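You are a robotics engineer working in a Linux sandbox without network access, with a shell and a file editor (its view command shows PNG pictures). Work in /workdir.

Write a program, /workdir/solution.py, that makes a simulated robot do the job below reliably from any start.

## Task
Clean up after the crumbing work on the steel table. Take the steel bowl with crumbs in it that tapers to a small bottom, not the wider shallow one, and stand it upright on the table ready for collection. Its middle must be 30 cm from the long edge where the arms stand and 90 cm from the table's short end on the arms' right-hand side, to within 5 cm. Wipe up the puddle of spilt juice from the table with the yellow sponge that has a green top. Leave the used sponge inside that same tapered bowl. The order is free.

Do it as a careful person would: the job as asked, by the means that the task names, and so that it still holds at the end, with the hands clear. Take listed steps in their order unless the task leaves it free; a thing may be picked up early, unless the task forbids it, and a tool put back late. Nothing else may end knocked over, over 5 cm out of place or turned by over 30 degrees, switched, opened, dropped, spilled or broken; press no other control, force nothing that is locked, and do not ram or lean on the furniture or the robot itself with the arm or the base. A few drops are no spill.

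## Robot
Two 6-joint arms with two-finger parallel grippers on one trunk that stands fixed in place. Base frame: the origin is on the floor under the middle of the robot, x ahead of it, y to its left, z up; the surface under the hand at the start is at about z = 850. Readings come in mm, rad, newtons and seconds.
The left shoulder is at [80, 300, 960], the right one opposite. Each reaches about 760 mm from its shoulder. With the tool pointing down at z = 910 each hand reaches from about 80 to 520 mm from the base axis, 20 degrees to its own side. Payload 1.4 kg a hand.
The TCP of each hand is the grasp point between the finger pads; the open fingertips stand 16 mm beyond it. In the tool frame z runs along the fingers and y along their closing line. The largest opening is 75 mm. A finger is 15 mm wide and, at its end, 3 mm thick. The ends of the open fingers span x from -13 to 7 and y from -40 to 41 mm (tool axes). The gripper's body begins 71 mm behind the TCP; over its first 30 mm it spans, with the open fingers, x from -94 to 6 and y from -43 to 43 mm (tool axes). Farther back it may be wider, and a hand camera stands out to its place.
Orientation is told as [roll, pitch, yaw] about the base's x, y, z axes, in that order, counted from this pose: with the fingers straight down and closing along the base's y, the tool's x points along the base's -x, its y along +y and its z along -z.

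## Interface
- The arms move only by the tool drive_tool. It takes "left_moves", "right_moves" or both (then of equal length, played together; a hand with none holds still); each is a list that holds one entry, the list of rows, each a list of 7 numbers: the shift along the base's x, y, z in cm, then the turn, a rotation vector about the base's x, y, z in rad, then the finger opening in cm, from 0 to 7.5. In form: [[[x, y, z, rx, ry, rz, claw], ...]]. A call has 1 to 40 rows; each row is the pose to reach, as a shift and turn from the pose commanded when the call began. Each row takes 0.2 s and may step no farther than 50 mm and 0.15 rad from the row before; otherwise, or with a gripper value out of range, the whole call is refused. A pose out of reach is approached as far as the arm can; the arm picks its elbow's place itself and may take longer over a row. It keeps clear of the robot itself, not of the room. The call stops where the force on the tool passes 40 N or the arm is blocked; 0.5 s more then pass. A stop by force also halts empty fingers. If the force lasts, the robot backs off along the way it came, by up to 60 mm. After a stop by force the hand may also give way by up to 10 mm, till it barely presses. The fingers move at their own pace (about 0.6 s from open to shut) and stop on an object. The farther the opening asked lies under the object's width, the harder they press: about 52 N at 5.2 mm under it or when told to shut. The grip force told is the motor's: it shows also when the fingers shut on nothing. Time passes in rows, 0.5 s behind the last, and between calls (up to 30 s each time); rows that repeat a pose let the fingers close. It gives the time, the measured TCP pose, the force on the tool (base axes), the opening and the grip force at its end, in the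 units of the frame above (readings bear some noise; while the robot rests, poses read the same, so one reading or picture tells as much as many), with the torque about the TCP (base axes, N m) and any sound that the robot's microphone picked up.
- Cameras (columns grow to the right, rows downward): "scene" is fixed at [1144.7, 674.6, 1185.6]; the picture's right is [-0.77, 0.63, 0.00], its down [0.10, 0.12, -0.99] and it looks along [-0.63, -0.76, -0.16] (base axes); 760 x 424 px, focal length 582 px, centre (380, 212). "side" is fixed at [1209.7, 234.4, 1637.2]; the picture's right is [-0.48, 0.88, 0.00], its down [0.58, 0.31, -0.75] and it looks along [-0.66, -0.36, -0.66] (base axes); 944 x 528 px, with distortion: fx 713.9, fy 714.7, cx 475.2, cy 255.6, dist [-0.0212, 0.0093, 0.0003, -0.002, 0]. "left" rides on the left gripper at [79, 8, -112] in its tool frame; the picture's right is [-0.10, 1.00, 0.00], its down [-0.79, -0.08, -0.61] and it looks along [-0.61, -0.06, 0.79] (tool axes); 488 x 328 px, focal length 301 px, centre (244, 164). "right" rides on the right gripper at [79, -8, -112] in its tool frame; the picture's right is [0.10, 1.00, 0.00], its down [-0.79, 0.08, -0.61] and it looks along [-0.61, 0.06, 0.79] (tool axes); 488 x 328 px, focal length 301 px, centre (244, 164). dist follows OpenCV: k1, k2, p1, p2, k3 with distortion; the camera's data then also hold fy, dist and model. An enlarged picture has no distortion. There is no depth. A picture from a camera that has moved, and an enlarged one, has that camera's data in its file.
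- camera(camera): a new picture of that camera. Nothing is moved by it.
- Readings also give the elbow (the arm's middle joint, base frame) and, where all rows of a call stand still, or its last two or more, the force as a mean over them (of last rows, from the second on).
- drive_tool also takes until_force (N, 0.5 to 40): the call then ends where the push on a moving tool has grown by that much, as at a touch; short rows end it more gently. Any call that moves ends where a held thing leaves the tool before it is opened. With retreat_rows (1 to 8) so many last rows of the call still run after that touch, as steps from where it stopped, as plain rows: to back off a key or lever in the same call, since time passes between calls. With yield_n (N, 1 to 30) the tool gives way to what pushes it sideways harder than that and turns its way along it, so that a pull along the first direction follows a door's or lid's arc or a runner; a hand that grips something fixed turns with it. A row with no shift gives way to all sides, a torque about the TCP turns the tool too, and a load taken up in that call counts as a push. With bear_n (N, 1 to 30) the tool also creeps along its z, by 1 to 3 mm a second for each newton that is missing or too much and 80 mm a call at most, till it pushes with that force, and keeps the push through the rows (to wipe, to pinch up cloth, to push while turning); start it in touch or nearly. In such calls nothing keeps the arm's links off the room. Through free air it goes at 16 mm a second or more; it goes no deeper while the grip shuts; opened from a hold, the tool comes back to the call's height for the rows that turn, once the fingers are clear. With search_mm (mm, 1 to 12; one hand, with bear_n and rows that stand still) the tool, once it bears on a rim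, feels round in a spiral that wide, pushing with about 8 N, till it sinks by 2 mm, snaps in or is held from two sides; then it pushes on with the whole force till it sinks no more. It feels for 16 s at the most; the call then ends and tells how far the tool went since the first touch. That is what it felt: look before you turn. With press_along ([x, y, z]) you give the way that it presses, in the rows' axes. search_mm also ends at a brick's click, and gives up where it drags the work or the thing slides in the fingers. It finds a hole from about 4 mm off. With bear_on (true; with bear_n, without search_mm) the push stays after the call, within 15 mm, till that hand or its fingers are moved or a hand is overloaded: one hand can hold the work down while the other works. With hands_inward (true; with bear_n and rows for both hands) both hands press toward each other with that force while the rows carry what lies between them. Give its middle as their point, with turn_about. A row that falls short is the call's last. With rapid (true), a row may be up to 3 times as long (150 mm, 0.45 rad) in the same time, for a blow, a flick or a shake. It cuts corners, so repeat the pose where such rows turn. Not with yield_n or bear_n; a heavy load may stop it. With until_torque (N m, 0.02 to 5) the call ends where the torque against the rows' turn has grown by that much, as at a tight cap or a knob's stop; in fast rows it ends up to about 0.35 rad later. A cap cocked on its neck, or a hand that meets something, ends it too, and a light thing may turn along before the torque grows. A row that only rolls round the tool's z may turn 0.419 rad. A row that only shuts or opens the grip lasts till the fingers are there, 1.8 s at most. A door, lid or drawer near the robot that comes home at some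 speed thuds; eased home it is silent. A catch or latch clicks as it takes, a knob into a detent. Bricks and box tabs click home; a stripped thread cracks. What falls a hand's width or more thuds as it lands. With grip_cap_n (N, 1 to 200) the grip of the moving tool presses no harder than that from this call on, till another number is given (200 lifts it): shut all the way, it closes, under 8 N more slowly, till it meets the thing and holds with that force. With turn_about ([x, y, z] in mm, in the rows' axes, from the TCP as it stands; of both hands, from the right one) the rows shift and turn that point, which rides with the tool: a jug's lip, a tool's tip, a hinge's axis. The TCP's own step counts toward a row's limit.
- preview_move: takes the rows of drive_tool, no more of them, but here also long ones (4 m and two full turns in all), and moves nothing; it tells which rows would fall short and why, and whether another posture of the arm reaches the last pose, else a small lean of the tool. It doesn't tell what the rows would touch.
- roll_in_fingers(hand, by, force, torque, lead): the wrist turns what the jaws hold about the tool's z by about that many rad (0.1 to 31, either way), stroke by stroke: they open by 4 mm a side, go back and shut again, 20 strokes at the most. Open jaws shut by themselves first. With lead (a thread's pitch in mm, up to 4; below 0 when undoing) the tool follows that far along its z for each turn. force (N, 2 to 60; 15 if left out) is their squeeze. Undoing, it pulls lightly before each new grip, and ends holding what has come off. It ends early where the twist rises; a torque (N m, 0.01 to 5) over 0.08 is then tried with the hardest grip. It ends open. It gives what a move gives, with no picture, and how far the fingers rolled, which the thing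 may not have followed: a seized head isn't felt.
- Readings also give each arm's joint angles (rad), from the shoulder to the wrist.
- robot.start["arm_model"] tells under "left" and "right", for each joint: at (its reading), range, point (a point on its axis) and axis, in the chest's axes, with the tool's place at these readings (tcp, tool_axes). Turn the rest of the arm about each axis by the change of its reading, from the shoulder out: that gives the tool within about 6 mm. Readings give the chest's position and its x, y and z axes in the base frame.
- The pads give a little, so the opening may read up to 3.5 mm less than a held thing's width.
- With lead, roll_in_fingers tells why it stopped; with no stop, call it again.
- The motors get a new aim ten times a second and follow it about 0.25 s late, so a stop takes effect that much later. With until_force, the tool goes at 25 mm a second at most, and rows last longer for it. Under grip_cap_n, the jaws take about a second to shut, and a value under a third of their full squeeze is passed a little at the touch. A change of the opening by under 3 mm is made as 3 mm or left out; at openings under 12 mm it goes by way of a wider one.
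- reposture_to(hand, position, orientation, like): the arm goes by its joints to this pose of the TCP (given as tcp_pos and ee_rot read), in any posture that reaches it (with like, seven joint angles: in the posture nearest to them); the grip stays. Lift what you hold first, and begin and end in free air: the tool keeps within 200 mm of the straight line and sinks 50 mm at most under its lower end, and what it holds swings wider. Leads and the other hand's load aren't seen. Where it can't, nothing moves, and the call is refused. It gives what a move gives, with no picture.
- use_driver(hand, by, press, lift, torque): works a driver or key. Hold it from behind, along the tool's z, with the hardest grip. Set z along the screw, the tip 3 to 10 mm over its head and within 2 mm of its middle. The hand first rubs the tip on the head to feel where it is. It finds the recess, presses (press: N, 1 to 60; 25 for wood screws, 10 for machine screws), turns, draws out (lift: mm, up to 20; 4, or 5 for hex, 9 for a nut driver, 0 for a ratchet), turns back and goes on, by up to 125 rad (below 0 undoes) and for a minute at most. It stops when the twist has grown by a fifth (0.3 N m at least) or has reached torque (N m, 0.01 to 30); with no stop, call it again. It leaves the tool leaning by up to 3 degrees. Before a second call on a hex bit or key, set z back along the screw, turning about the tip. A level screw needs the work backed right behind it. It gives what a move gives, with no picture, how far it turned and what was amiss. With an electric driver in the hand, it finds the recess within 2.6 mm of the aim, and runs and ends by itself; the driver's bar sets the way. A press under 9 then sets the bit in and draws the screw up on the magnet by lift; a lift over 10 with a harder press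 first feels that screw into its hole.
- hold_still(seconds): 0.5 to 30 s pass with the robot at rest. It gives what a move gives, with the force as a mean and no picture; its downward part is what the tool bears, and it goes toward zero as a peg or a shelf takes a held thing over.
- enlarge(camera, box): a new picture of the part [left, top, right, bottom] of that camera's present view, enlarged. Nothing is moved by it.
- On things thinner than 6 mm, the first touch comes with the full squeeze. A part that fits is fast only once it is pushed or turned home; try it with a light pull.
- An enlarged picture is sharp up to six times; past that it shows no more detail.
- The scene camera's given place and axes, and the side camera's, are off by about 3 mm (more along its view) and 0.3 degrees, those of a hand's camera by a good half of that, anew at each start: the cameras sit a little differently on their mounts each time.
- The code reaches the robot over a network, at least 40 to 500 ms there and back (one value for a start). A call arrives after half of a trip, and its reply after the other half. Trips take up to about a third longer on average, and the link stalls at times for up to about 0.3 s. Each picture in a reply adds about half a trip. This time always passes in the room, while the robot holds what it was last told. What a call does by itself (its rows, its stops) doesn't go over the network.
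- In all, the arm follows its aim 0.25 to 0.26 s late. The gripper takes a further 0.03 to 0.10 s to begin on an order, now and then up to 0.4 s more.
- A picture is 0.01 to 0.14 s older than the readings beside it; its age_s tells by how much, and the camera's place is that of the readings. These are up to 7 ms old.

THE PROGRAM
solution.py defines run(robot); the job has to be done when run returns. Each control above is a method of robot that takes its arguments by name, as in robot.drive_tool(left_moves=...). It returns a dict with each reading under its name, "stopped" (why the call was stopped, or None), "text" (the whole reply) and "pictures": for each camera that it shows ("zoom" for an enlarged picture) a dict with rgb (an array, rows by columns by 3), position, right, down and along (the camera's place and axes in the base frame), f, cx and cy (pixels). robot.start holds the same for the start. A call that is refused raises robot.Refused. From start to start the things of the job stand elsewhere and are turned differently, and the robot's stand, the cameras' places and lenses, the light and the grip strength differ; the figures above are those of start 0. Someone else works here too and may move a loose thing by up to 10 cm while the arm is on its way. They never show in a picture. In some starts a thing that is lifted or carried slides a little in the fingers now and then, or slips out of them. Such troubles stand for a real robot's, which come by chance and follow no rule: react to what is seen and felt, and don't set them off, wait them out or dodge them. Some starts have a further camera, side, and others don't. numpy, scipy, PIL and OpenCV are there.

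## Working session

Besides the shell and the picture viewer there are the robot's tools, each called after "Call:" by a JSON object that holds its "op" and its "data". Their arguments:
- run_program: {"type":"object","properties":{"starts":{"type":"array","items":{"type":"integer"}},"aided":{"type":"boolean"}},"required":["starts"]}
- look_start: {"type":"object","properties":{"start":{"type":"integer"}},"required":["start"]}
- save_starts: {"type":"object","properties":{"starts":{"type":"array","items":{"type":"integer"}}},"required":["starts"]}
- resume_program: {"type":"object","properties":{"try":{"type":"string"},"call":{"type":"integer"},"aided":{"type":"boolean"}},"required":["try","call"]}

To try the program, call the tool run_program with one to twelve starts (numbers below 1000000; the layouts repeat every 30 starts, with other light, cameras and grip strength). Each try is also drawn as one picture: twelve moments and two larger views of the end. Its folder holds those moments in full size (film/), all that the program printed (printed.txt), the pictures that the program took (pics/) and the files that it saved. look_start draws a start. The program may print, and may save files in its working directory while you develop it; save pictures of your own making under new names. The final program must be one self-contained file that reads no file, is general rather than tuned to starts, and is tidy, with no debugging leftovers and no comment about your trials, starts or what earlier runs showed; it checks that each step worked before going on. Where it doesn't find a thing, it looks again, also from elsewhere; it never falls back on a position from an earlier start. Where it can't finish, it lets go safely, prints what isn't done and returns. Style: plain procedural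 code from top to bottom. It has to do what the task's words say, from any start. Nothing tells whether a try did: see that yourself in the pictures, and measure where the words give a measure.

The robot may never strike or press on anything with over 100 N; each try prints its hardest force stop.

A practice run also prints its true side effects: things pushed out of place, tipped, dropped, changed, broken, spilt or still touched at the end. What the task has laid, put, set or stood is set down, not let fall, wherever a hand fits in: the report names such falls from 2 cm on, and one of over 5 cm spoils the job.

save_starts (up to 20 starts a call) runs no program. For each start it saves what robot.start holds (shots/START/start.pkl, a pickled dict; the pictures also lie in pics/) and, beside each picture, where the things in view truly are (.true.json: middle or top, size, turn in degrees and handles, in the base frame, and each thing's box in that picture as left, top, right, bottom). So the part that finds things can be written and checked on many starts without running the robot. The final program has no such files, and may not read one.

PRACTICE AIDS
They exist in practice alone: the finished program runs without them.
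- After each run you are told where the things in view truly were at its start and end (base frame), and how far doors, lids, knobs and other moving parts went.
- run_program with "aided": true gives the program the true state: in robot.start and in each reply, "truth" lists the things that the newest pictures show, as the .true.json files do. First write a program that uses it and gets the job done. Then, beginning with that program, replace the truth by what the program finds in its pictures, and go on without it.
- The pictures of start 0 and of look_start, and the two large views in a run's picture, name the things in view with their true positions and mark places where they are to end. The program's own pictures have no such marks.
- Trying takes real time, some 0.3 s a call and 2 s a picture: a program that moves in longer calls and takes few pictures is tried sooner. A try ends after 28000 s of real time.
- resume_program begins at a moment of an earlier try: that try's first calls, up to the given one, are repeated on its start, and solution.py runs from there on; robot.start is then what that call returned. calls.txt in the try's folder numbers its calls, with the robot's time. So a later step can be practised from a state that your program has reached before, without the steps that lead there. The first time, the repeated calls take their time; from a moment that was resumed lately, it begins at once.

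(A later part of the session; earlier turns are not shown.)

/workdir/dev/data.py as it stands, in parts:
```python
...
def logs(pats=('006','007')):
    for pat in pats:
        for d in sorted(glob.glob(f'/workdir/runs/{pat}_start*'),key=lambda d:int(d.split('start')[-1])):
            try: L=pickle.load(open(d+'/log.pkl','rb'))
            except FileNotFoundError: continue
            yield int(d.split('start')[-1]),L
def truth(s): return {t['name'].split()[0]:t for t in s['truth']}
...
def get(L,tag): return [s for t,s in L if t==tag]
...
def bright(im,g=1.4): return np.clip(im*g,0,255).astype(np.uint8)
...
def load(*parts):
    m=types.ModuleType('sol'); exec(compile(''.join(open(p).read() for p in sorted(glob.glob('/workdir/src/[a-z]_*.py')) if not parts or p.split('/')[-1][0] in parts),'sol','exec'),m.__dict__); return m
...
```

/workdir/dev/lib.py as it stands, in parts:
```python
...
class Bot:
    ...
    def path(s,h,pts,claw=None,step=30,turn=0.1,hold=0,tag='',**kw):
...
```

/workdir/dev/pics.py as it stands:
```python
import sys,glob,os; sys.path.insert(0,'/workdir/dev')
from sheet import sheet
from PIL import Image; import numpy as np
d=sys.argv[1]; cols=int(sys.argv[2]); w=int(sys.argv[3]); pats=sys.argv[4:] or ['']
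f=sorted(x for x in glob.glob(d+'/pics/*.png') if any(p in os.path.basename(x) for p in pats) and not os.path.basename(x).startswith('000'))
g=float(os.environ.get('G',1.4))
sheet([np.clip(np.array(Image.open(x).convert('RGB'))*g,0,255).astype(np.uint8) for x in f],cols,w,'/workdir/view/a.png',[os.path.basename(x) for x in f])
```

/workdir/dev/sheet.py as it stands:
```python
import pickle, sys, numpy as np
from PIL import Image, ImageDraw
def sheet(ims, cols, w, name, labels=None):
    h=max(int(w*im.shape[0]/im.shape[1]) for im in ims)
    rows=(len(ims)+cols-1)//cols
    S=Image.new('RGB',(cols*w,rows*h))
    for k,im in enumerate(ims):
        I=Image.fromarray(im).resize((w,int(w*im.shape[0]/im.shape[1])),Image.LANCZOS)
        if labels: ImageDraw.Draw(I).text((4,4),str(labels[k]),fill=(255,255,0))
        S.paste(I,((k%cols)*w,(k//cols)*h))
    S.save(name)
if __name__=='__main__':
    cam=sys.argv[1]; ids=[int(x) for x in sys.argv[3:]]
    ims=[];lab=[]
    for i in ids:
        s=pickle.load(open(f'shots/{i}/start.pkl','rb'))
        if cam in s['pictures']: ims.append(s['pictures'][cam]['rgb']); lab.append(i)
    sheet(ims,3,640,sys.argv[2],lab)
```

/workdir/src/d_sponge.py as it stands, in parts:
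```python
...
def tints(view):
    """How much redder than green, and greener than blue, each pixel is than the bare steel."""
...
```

```bash
cd /workdir && head -c 3500 runs/008_start3/printed.txt; ls runs/008_start3/pics; G=1.2 python dev/pics.py runs/008_start3 5 384
```

```text
11 t13 measure_table ([ 323.8 -745.4],-0.00) true [ 330. -750.]
14 t17 locate_bowl [ 658.3 -179.1] true [ 655. -176.] tilt 0
14 t17 locate_shallow_bowl [ 651.3 -571.2] true [ 641. -580.]
16 t17 locate_sponge {middle=[399.7  14. ] yaw=-122.58 rest=0.00 error=[ 0.3 -0.   0.1] match=0.96} true [405.  25. 866.]
19 t26 locate_puddle 1516pts@[534.5 -95.8] 
19 t26 choose_spot right [ 623.8 -330. ] 
22 t30 face_bowl right {middle=[ 653.5 -170.4] error=[-0.7  2.2  0. ] match=0.44 watched=[ 657.8 -179.5]} true [ 655. -176.] tilt 0
      23 carry_bowl [ 566.4 -179.2  901.7] miss [-0.6  0.3 -1.1] [-0.1  0.1  0.2] 49.9
24 t36 set_claw right True 0.0 -> w10.1 f52.0 at [ 565.9 -179.   899.9]
      25 carry_bowl [ 566.4 -179.2  921.7] miss [-12.5  -2.1 -15.8] [-0.7  4.6 -0.1] 10.1
         [848.0, 915.0] true [ 641. -176.] tilt 1 882.0
      27 carry_bowl [ 535.1 -311.5  921.7] miss [-11.3   0.1   1.8] [0.  4.2 0.2] 10.1
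         [869.0, 935.0] true [ 611. -326.] tilt 1 882.0
      29 carry_bowl [ 535.1 -311.5  901.7] miss [-3.6  2.4 -2.5] [0.5 0.9 0.1] 10.1
         [847.0, 920.0] true [ 620. -326.] tilt 3 882.0
31 t43 set_claw right True 50.0 -> w50.2 f0.1 at [ 533.1 -309.5  898.9]
      32 carry_bowl [ 471.1 -305.3  956.9] miss [ 0.1 -0.   0. ] [-0.1 -0.1  0.1] 50.2
33 t45 locate_bowl [ 624.7 -330.5] true [ 621. -327.] tilt 0
36 t47 face_bowl right {middle=[ 619.2 -321.6] error=[-2.5  1.5 -1.2] match=0.40 watched=[ 624.4 -330.8]} true [ 621. -327.] tilt 0
38 t47 locate_sponge {middle=[400.2  13.9] yaw=57.18 rest=0.00 error=[ 0.1 -0.   0. ] match=0.96} true [405.  25. 866.]
46 t66 set_claw right True 0.0 -> w43.4 f6.9 at [404.3  23.8 874.5]
47 t68 take_sponge right {middle=[408.  30.] yaw=57.10 rest=0.00 error=[-1.5  1.3  1.1] match=0.98 lean=35.00} true [405.  24. 885.]
      51 wipe [ 513.8 -155.2  899.5] miss [-0.8 -0.6 -0.2] [-0.3  0.4 -0.1] 40.3
         [850.0, 911.0] true [ 621. -327.] tilt 0 908.0
      53 wipe [ 513.8 -155.2  874.5] miss [0.4 0.8 2.1] [ 0.2 -0.1  0.2] 40.3
         [850.0, 911.0] true [ 621. -327.] tilt 0 886.0
      55 wipe [480.8 -78.5 874.5] miss [11.5  3.8  0.4] [ 1.  -3.  -0.4] 40.3
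         [850.0, 911.0] true [ 621. -327.] tilt 0 884.0
      57 wipe [492.3 -74.7 899.9] miss [-0.7 -0.7 -2.5] [-0.   0.4  0.1] 40.3
         [850.0, 911.0] true [ 621. -327.] tilt 0 905.0
58 t82 wipe right True 
      62 wipe [ 513.8 -155.2  899.5] miss [-1.5 -0.6 -3. ] [-0.1  0.2 -0.1] 40.3
         [850.0, 911.0] true [ 621. -327.] tilt 0 905.0
      64 wipe [ 513.8 -155.2  874.5] miss [0.2 0.7 1.2] [-0.  -0.1 -0.1] 40.3
         [850.0, 911.0] true [ 621. -327.] tilt 0 885.0
      66 wipe [480.8 -78.5 874.5] miss [11.4  2.8  0.2] [ 1.  -2.9 -0.6] 40.3
         [850.0, 911.0] true [ 621. -327.] tilt 0 884.0
      68 wipe [492.2 -75.7 899.7] miss [-1.4 -1.2 -1.5] [0.  0.3 0.2] 40.3
         [850.0, 911.0] true [ 621. -327.] tilt 0 906.0
69 t97 wipe right True 
true [ 619. -322.  870.] true [ 621. -327.] tilt 0
78 t108 set_claw right True 75.0 -> w74.9 f0.0 at [ 612.1 -320.9  879.1]
true [ 618. -322.  868.] true [ 621. -327.] tilt 0
83 t115 face_bowl right {middle=[ 620.8 -322.9] error=[-0.7  1.6 -0.8] match=0.45 watched=[ 624.7 -330.3]} true [ 621. -327.] tilt 0
      84 carry_bowl [ 534.3 -309.4  901.7] miss [-1.  -0.2 -2.1] [-0.1  0.  -0. ] 49.9
85 t120 set_claw right True 0.0 -> w10.1 f51.8 at [ 533.7 -309.7  900. ]
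      86 carry_bowl [ 534.3 -309.4  921.7] miss [-11.6  -0.1 -15.6] [ 0.2  4.3 -0.2] 10.1
         [849.0, 915.0] true [ 000_left.json
000_left.png
000_right.json
000_right.png
000_scene.json
000_scene.png
000_side.json
000_side.png
008_scene.json
008_scene.png
009_left.json
009_left.png
010_right.json
010_right.png
012_right.json
012_right.png
015_scene.json
015_scene.png
016_zoom.json
016_zoom.png
017_scene.json
017_scene.png
018_zoom.json
018_zoom.png
019_scene.json
019_scene.png
021_right.json
021_right.png
024_zoom.json
024_zoom.png
025_right.json
025_right.png
030_zoom.json
030_zoom.png
032_zoom.json
032_zoom.png
035_zoom.json
035_zoom.png
038_zoom.json
038_zoom.png
041_zoom.json
041_zoom.png
042_right.json
042_right.png
043_scene.json
043_scene.png
044_zoom.json
044_zoom.png
047_right.json
047_right.png
049_right.json
049_right.png
051_right.json
051_right.png
057_right.json
057_right.png
058_zoom.json
058_zoom.png
059_zoom.json
059_zoom.png
061_zoom.json
061_zoom.png
063_zoom.json
063_zoom.png
066_zoom.json
066_zoom.png
068_zoom.json
068_zoom.png
070_right.json
070_right.png
071_zoom.json
071_zoom.png
074_zoom.json
074_zoom.png
076_zoom.json
076_zoom.png
079_zoom.json
079_zoom.png
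081_zoom.json
081_zoom.png
083_right.json
083_right.png
084_zoom.json
084_zoom.png
087_right.json
087_right.png
089_right.json
089_right.png
090_zoom.json
090_zoom.png
094_right.json
094_right.png
096_zoom.json
096_zoom.png
097_right.json
097_right.png
103_zoom.json
103_zoom.png
105_zoom.json
105_zoom.png
108_zoom.json
108_zoom.png
111_zoom.json
111_zoom.png
113_zoom.json
113_zoom.png
114_right.json
114_right.png
117_scene.json
117_scene.png
```

View /workdir/view/a.png

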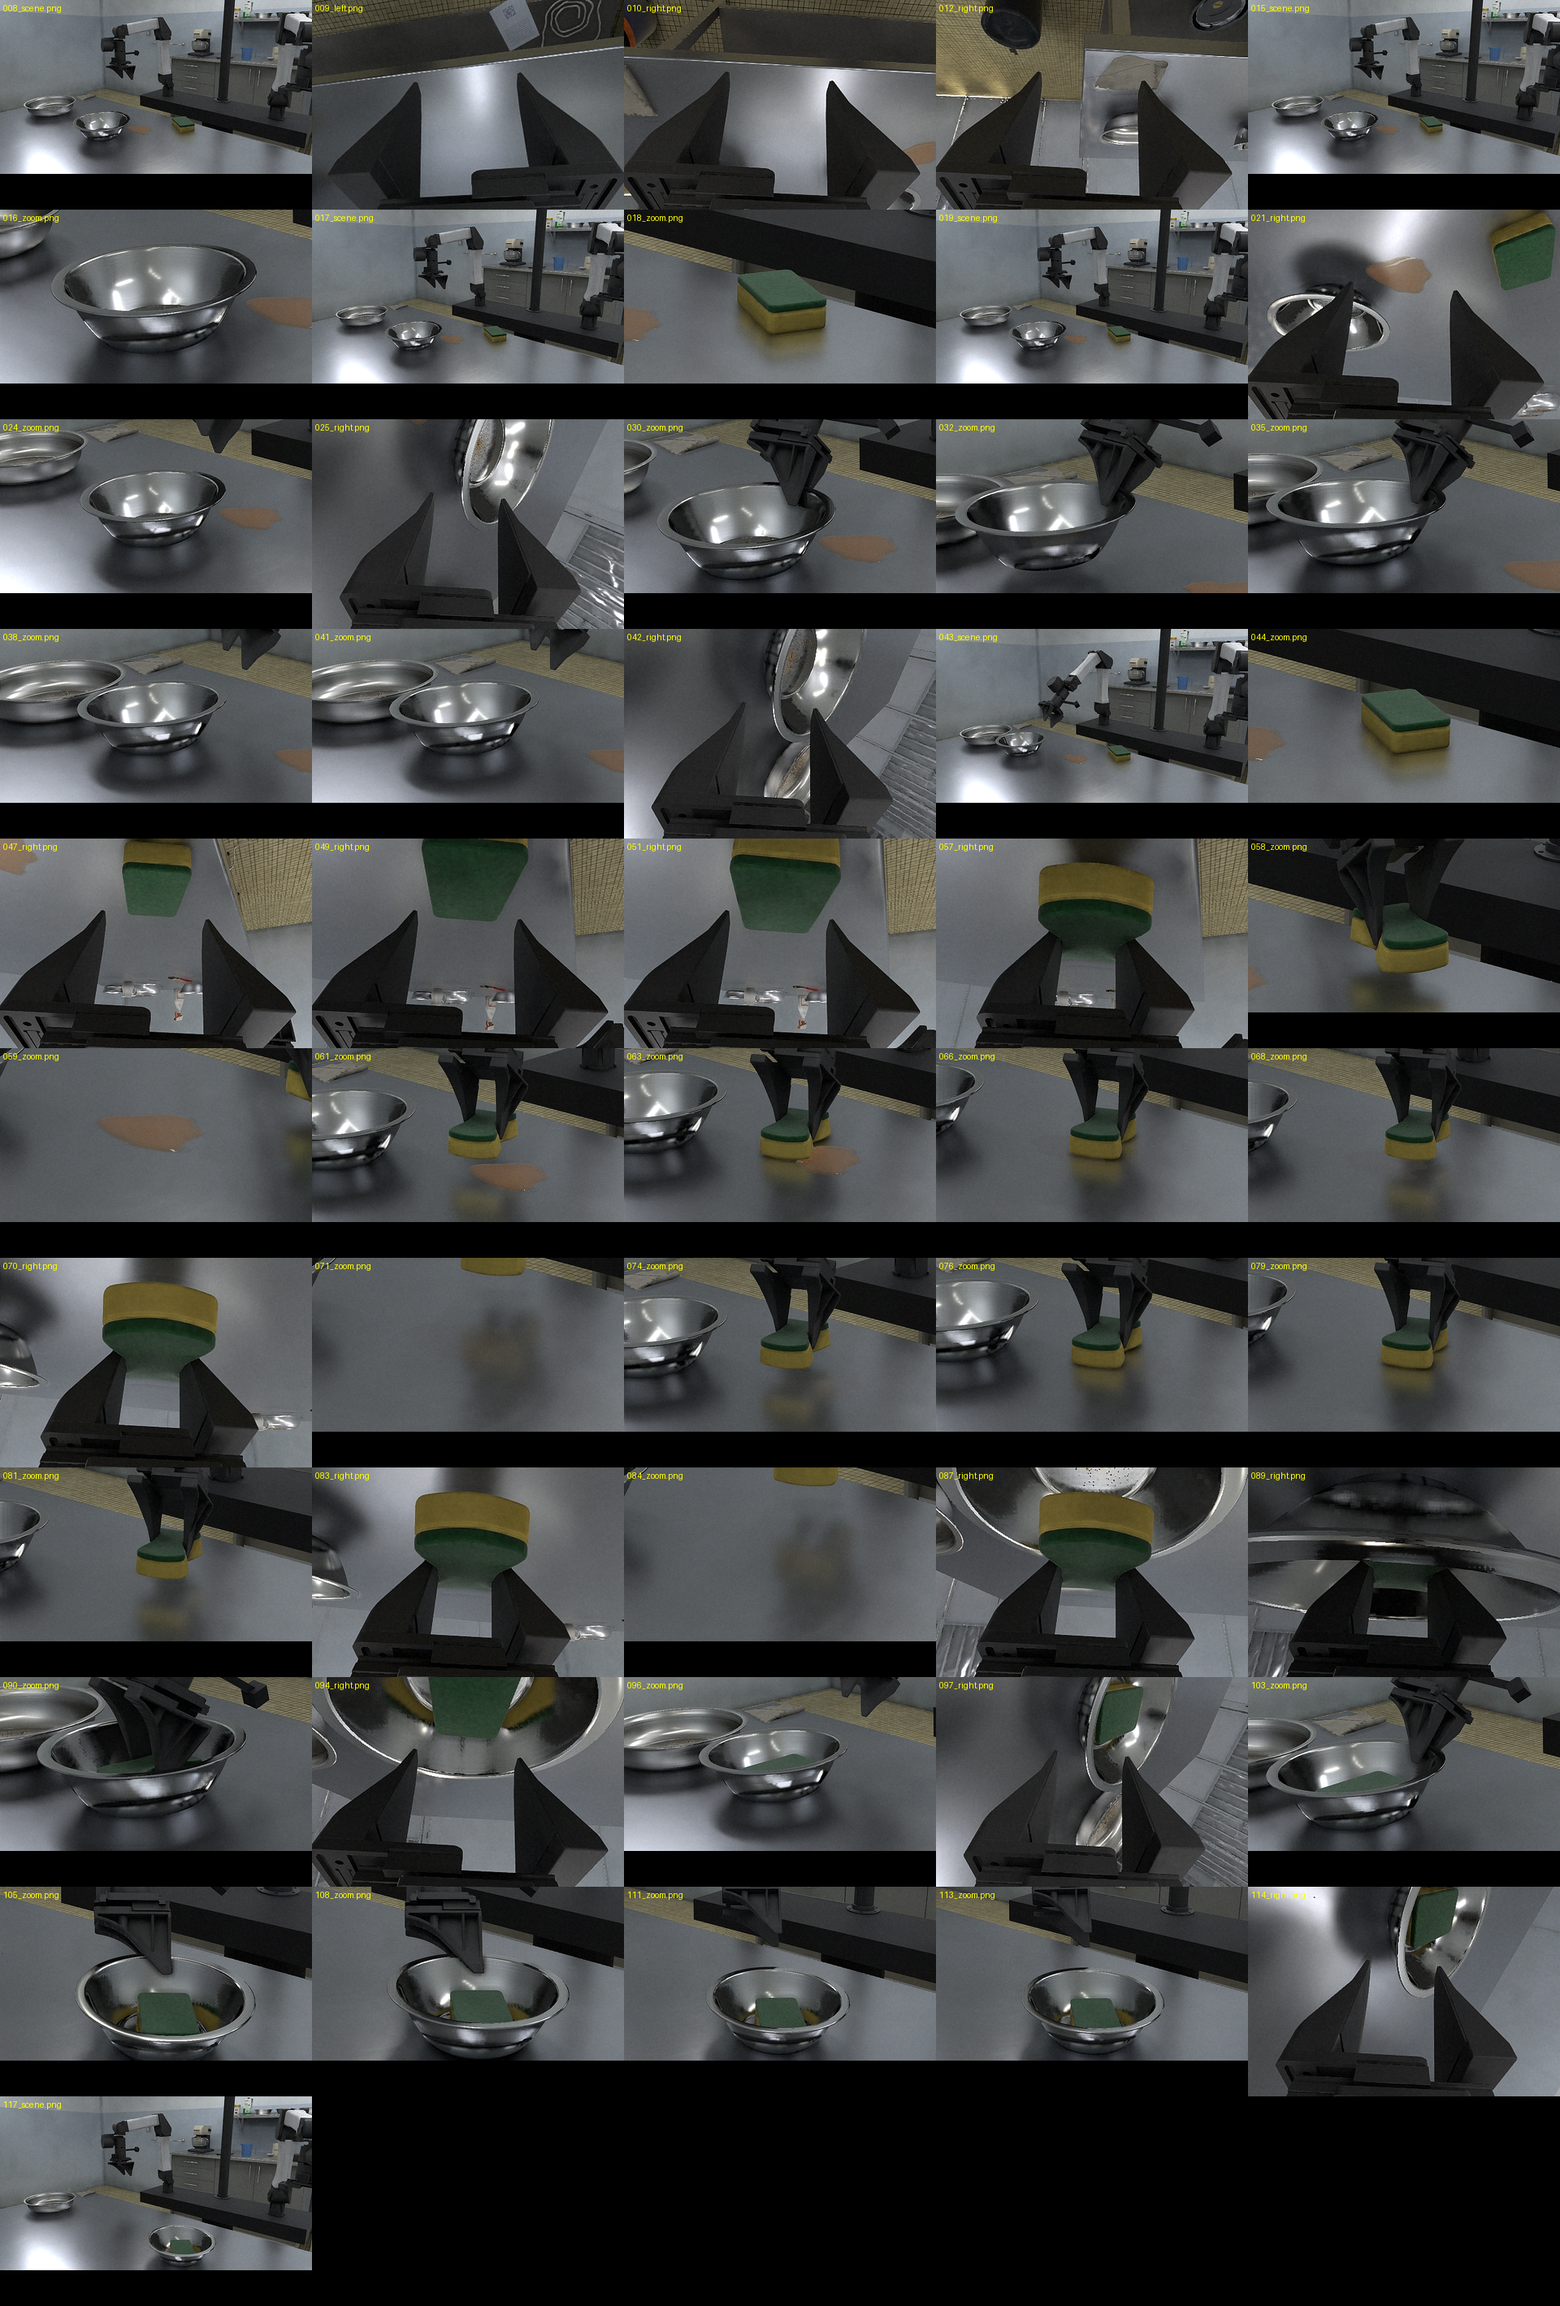

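```bash
cd /workdir && python - <<'E'
import sys; sys.path.insert(0,'dev')
from data import *
from PIL import Image
m=load('a','b','c','d'); ims=[]
for n in ('059','071','084'):
    im=np.array(Image.open(f'runs/008_start3/pics/{n}_zoom.png').convert('RGB')); v={'rgb':im,'free':np.ones(im.shape[:2],bool)}
    r,w=m.tints(v); ims+=[bright(im,1.8),np.clip(np.dstack([r*1500+60,w*600+60,0*r+60]),0,255).astype(np.uint8)]
sheet(ims,2,760,'view/a.png')
for st,L in logs():
    a=truth(get(L,'scene')[0]); b=truth(get(L,'spre')[0])
    for k in a:
        if 'centre' in a[k] and k in b and np.abs(np.subtract(a[k]['centre'],b[k]['centre'])).max()>5: print(st,k,a[k]['centre'],b[k]['centre'])
E
```

```text
1 tapered [684.0, -226.0, 880.0] [632.0, -171.0, 880.0]
5 tapered [617.0, -119.0, 880.0] [664.0, -98.0, 880.0]
16 tapered [671.0, -180.0, 880.0] [742.0, -193.0, 880.0]
```

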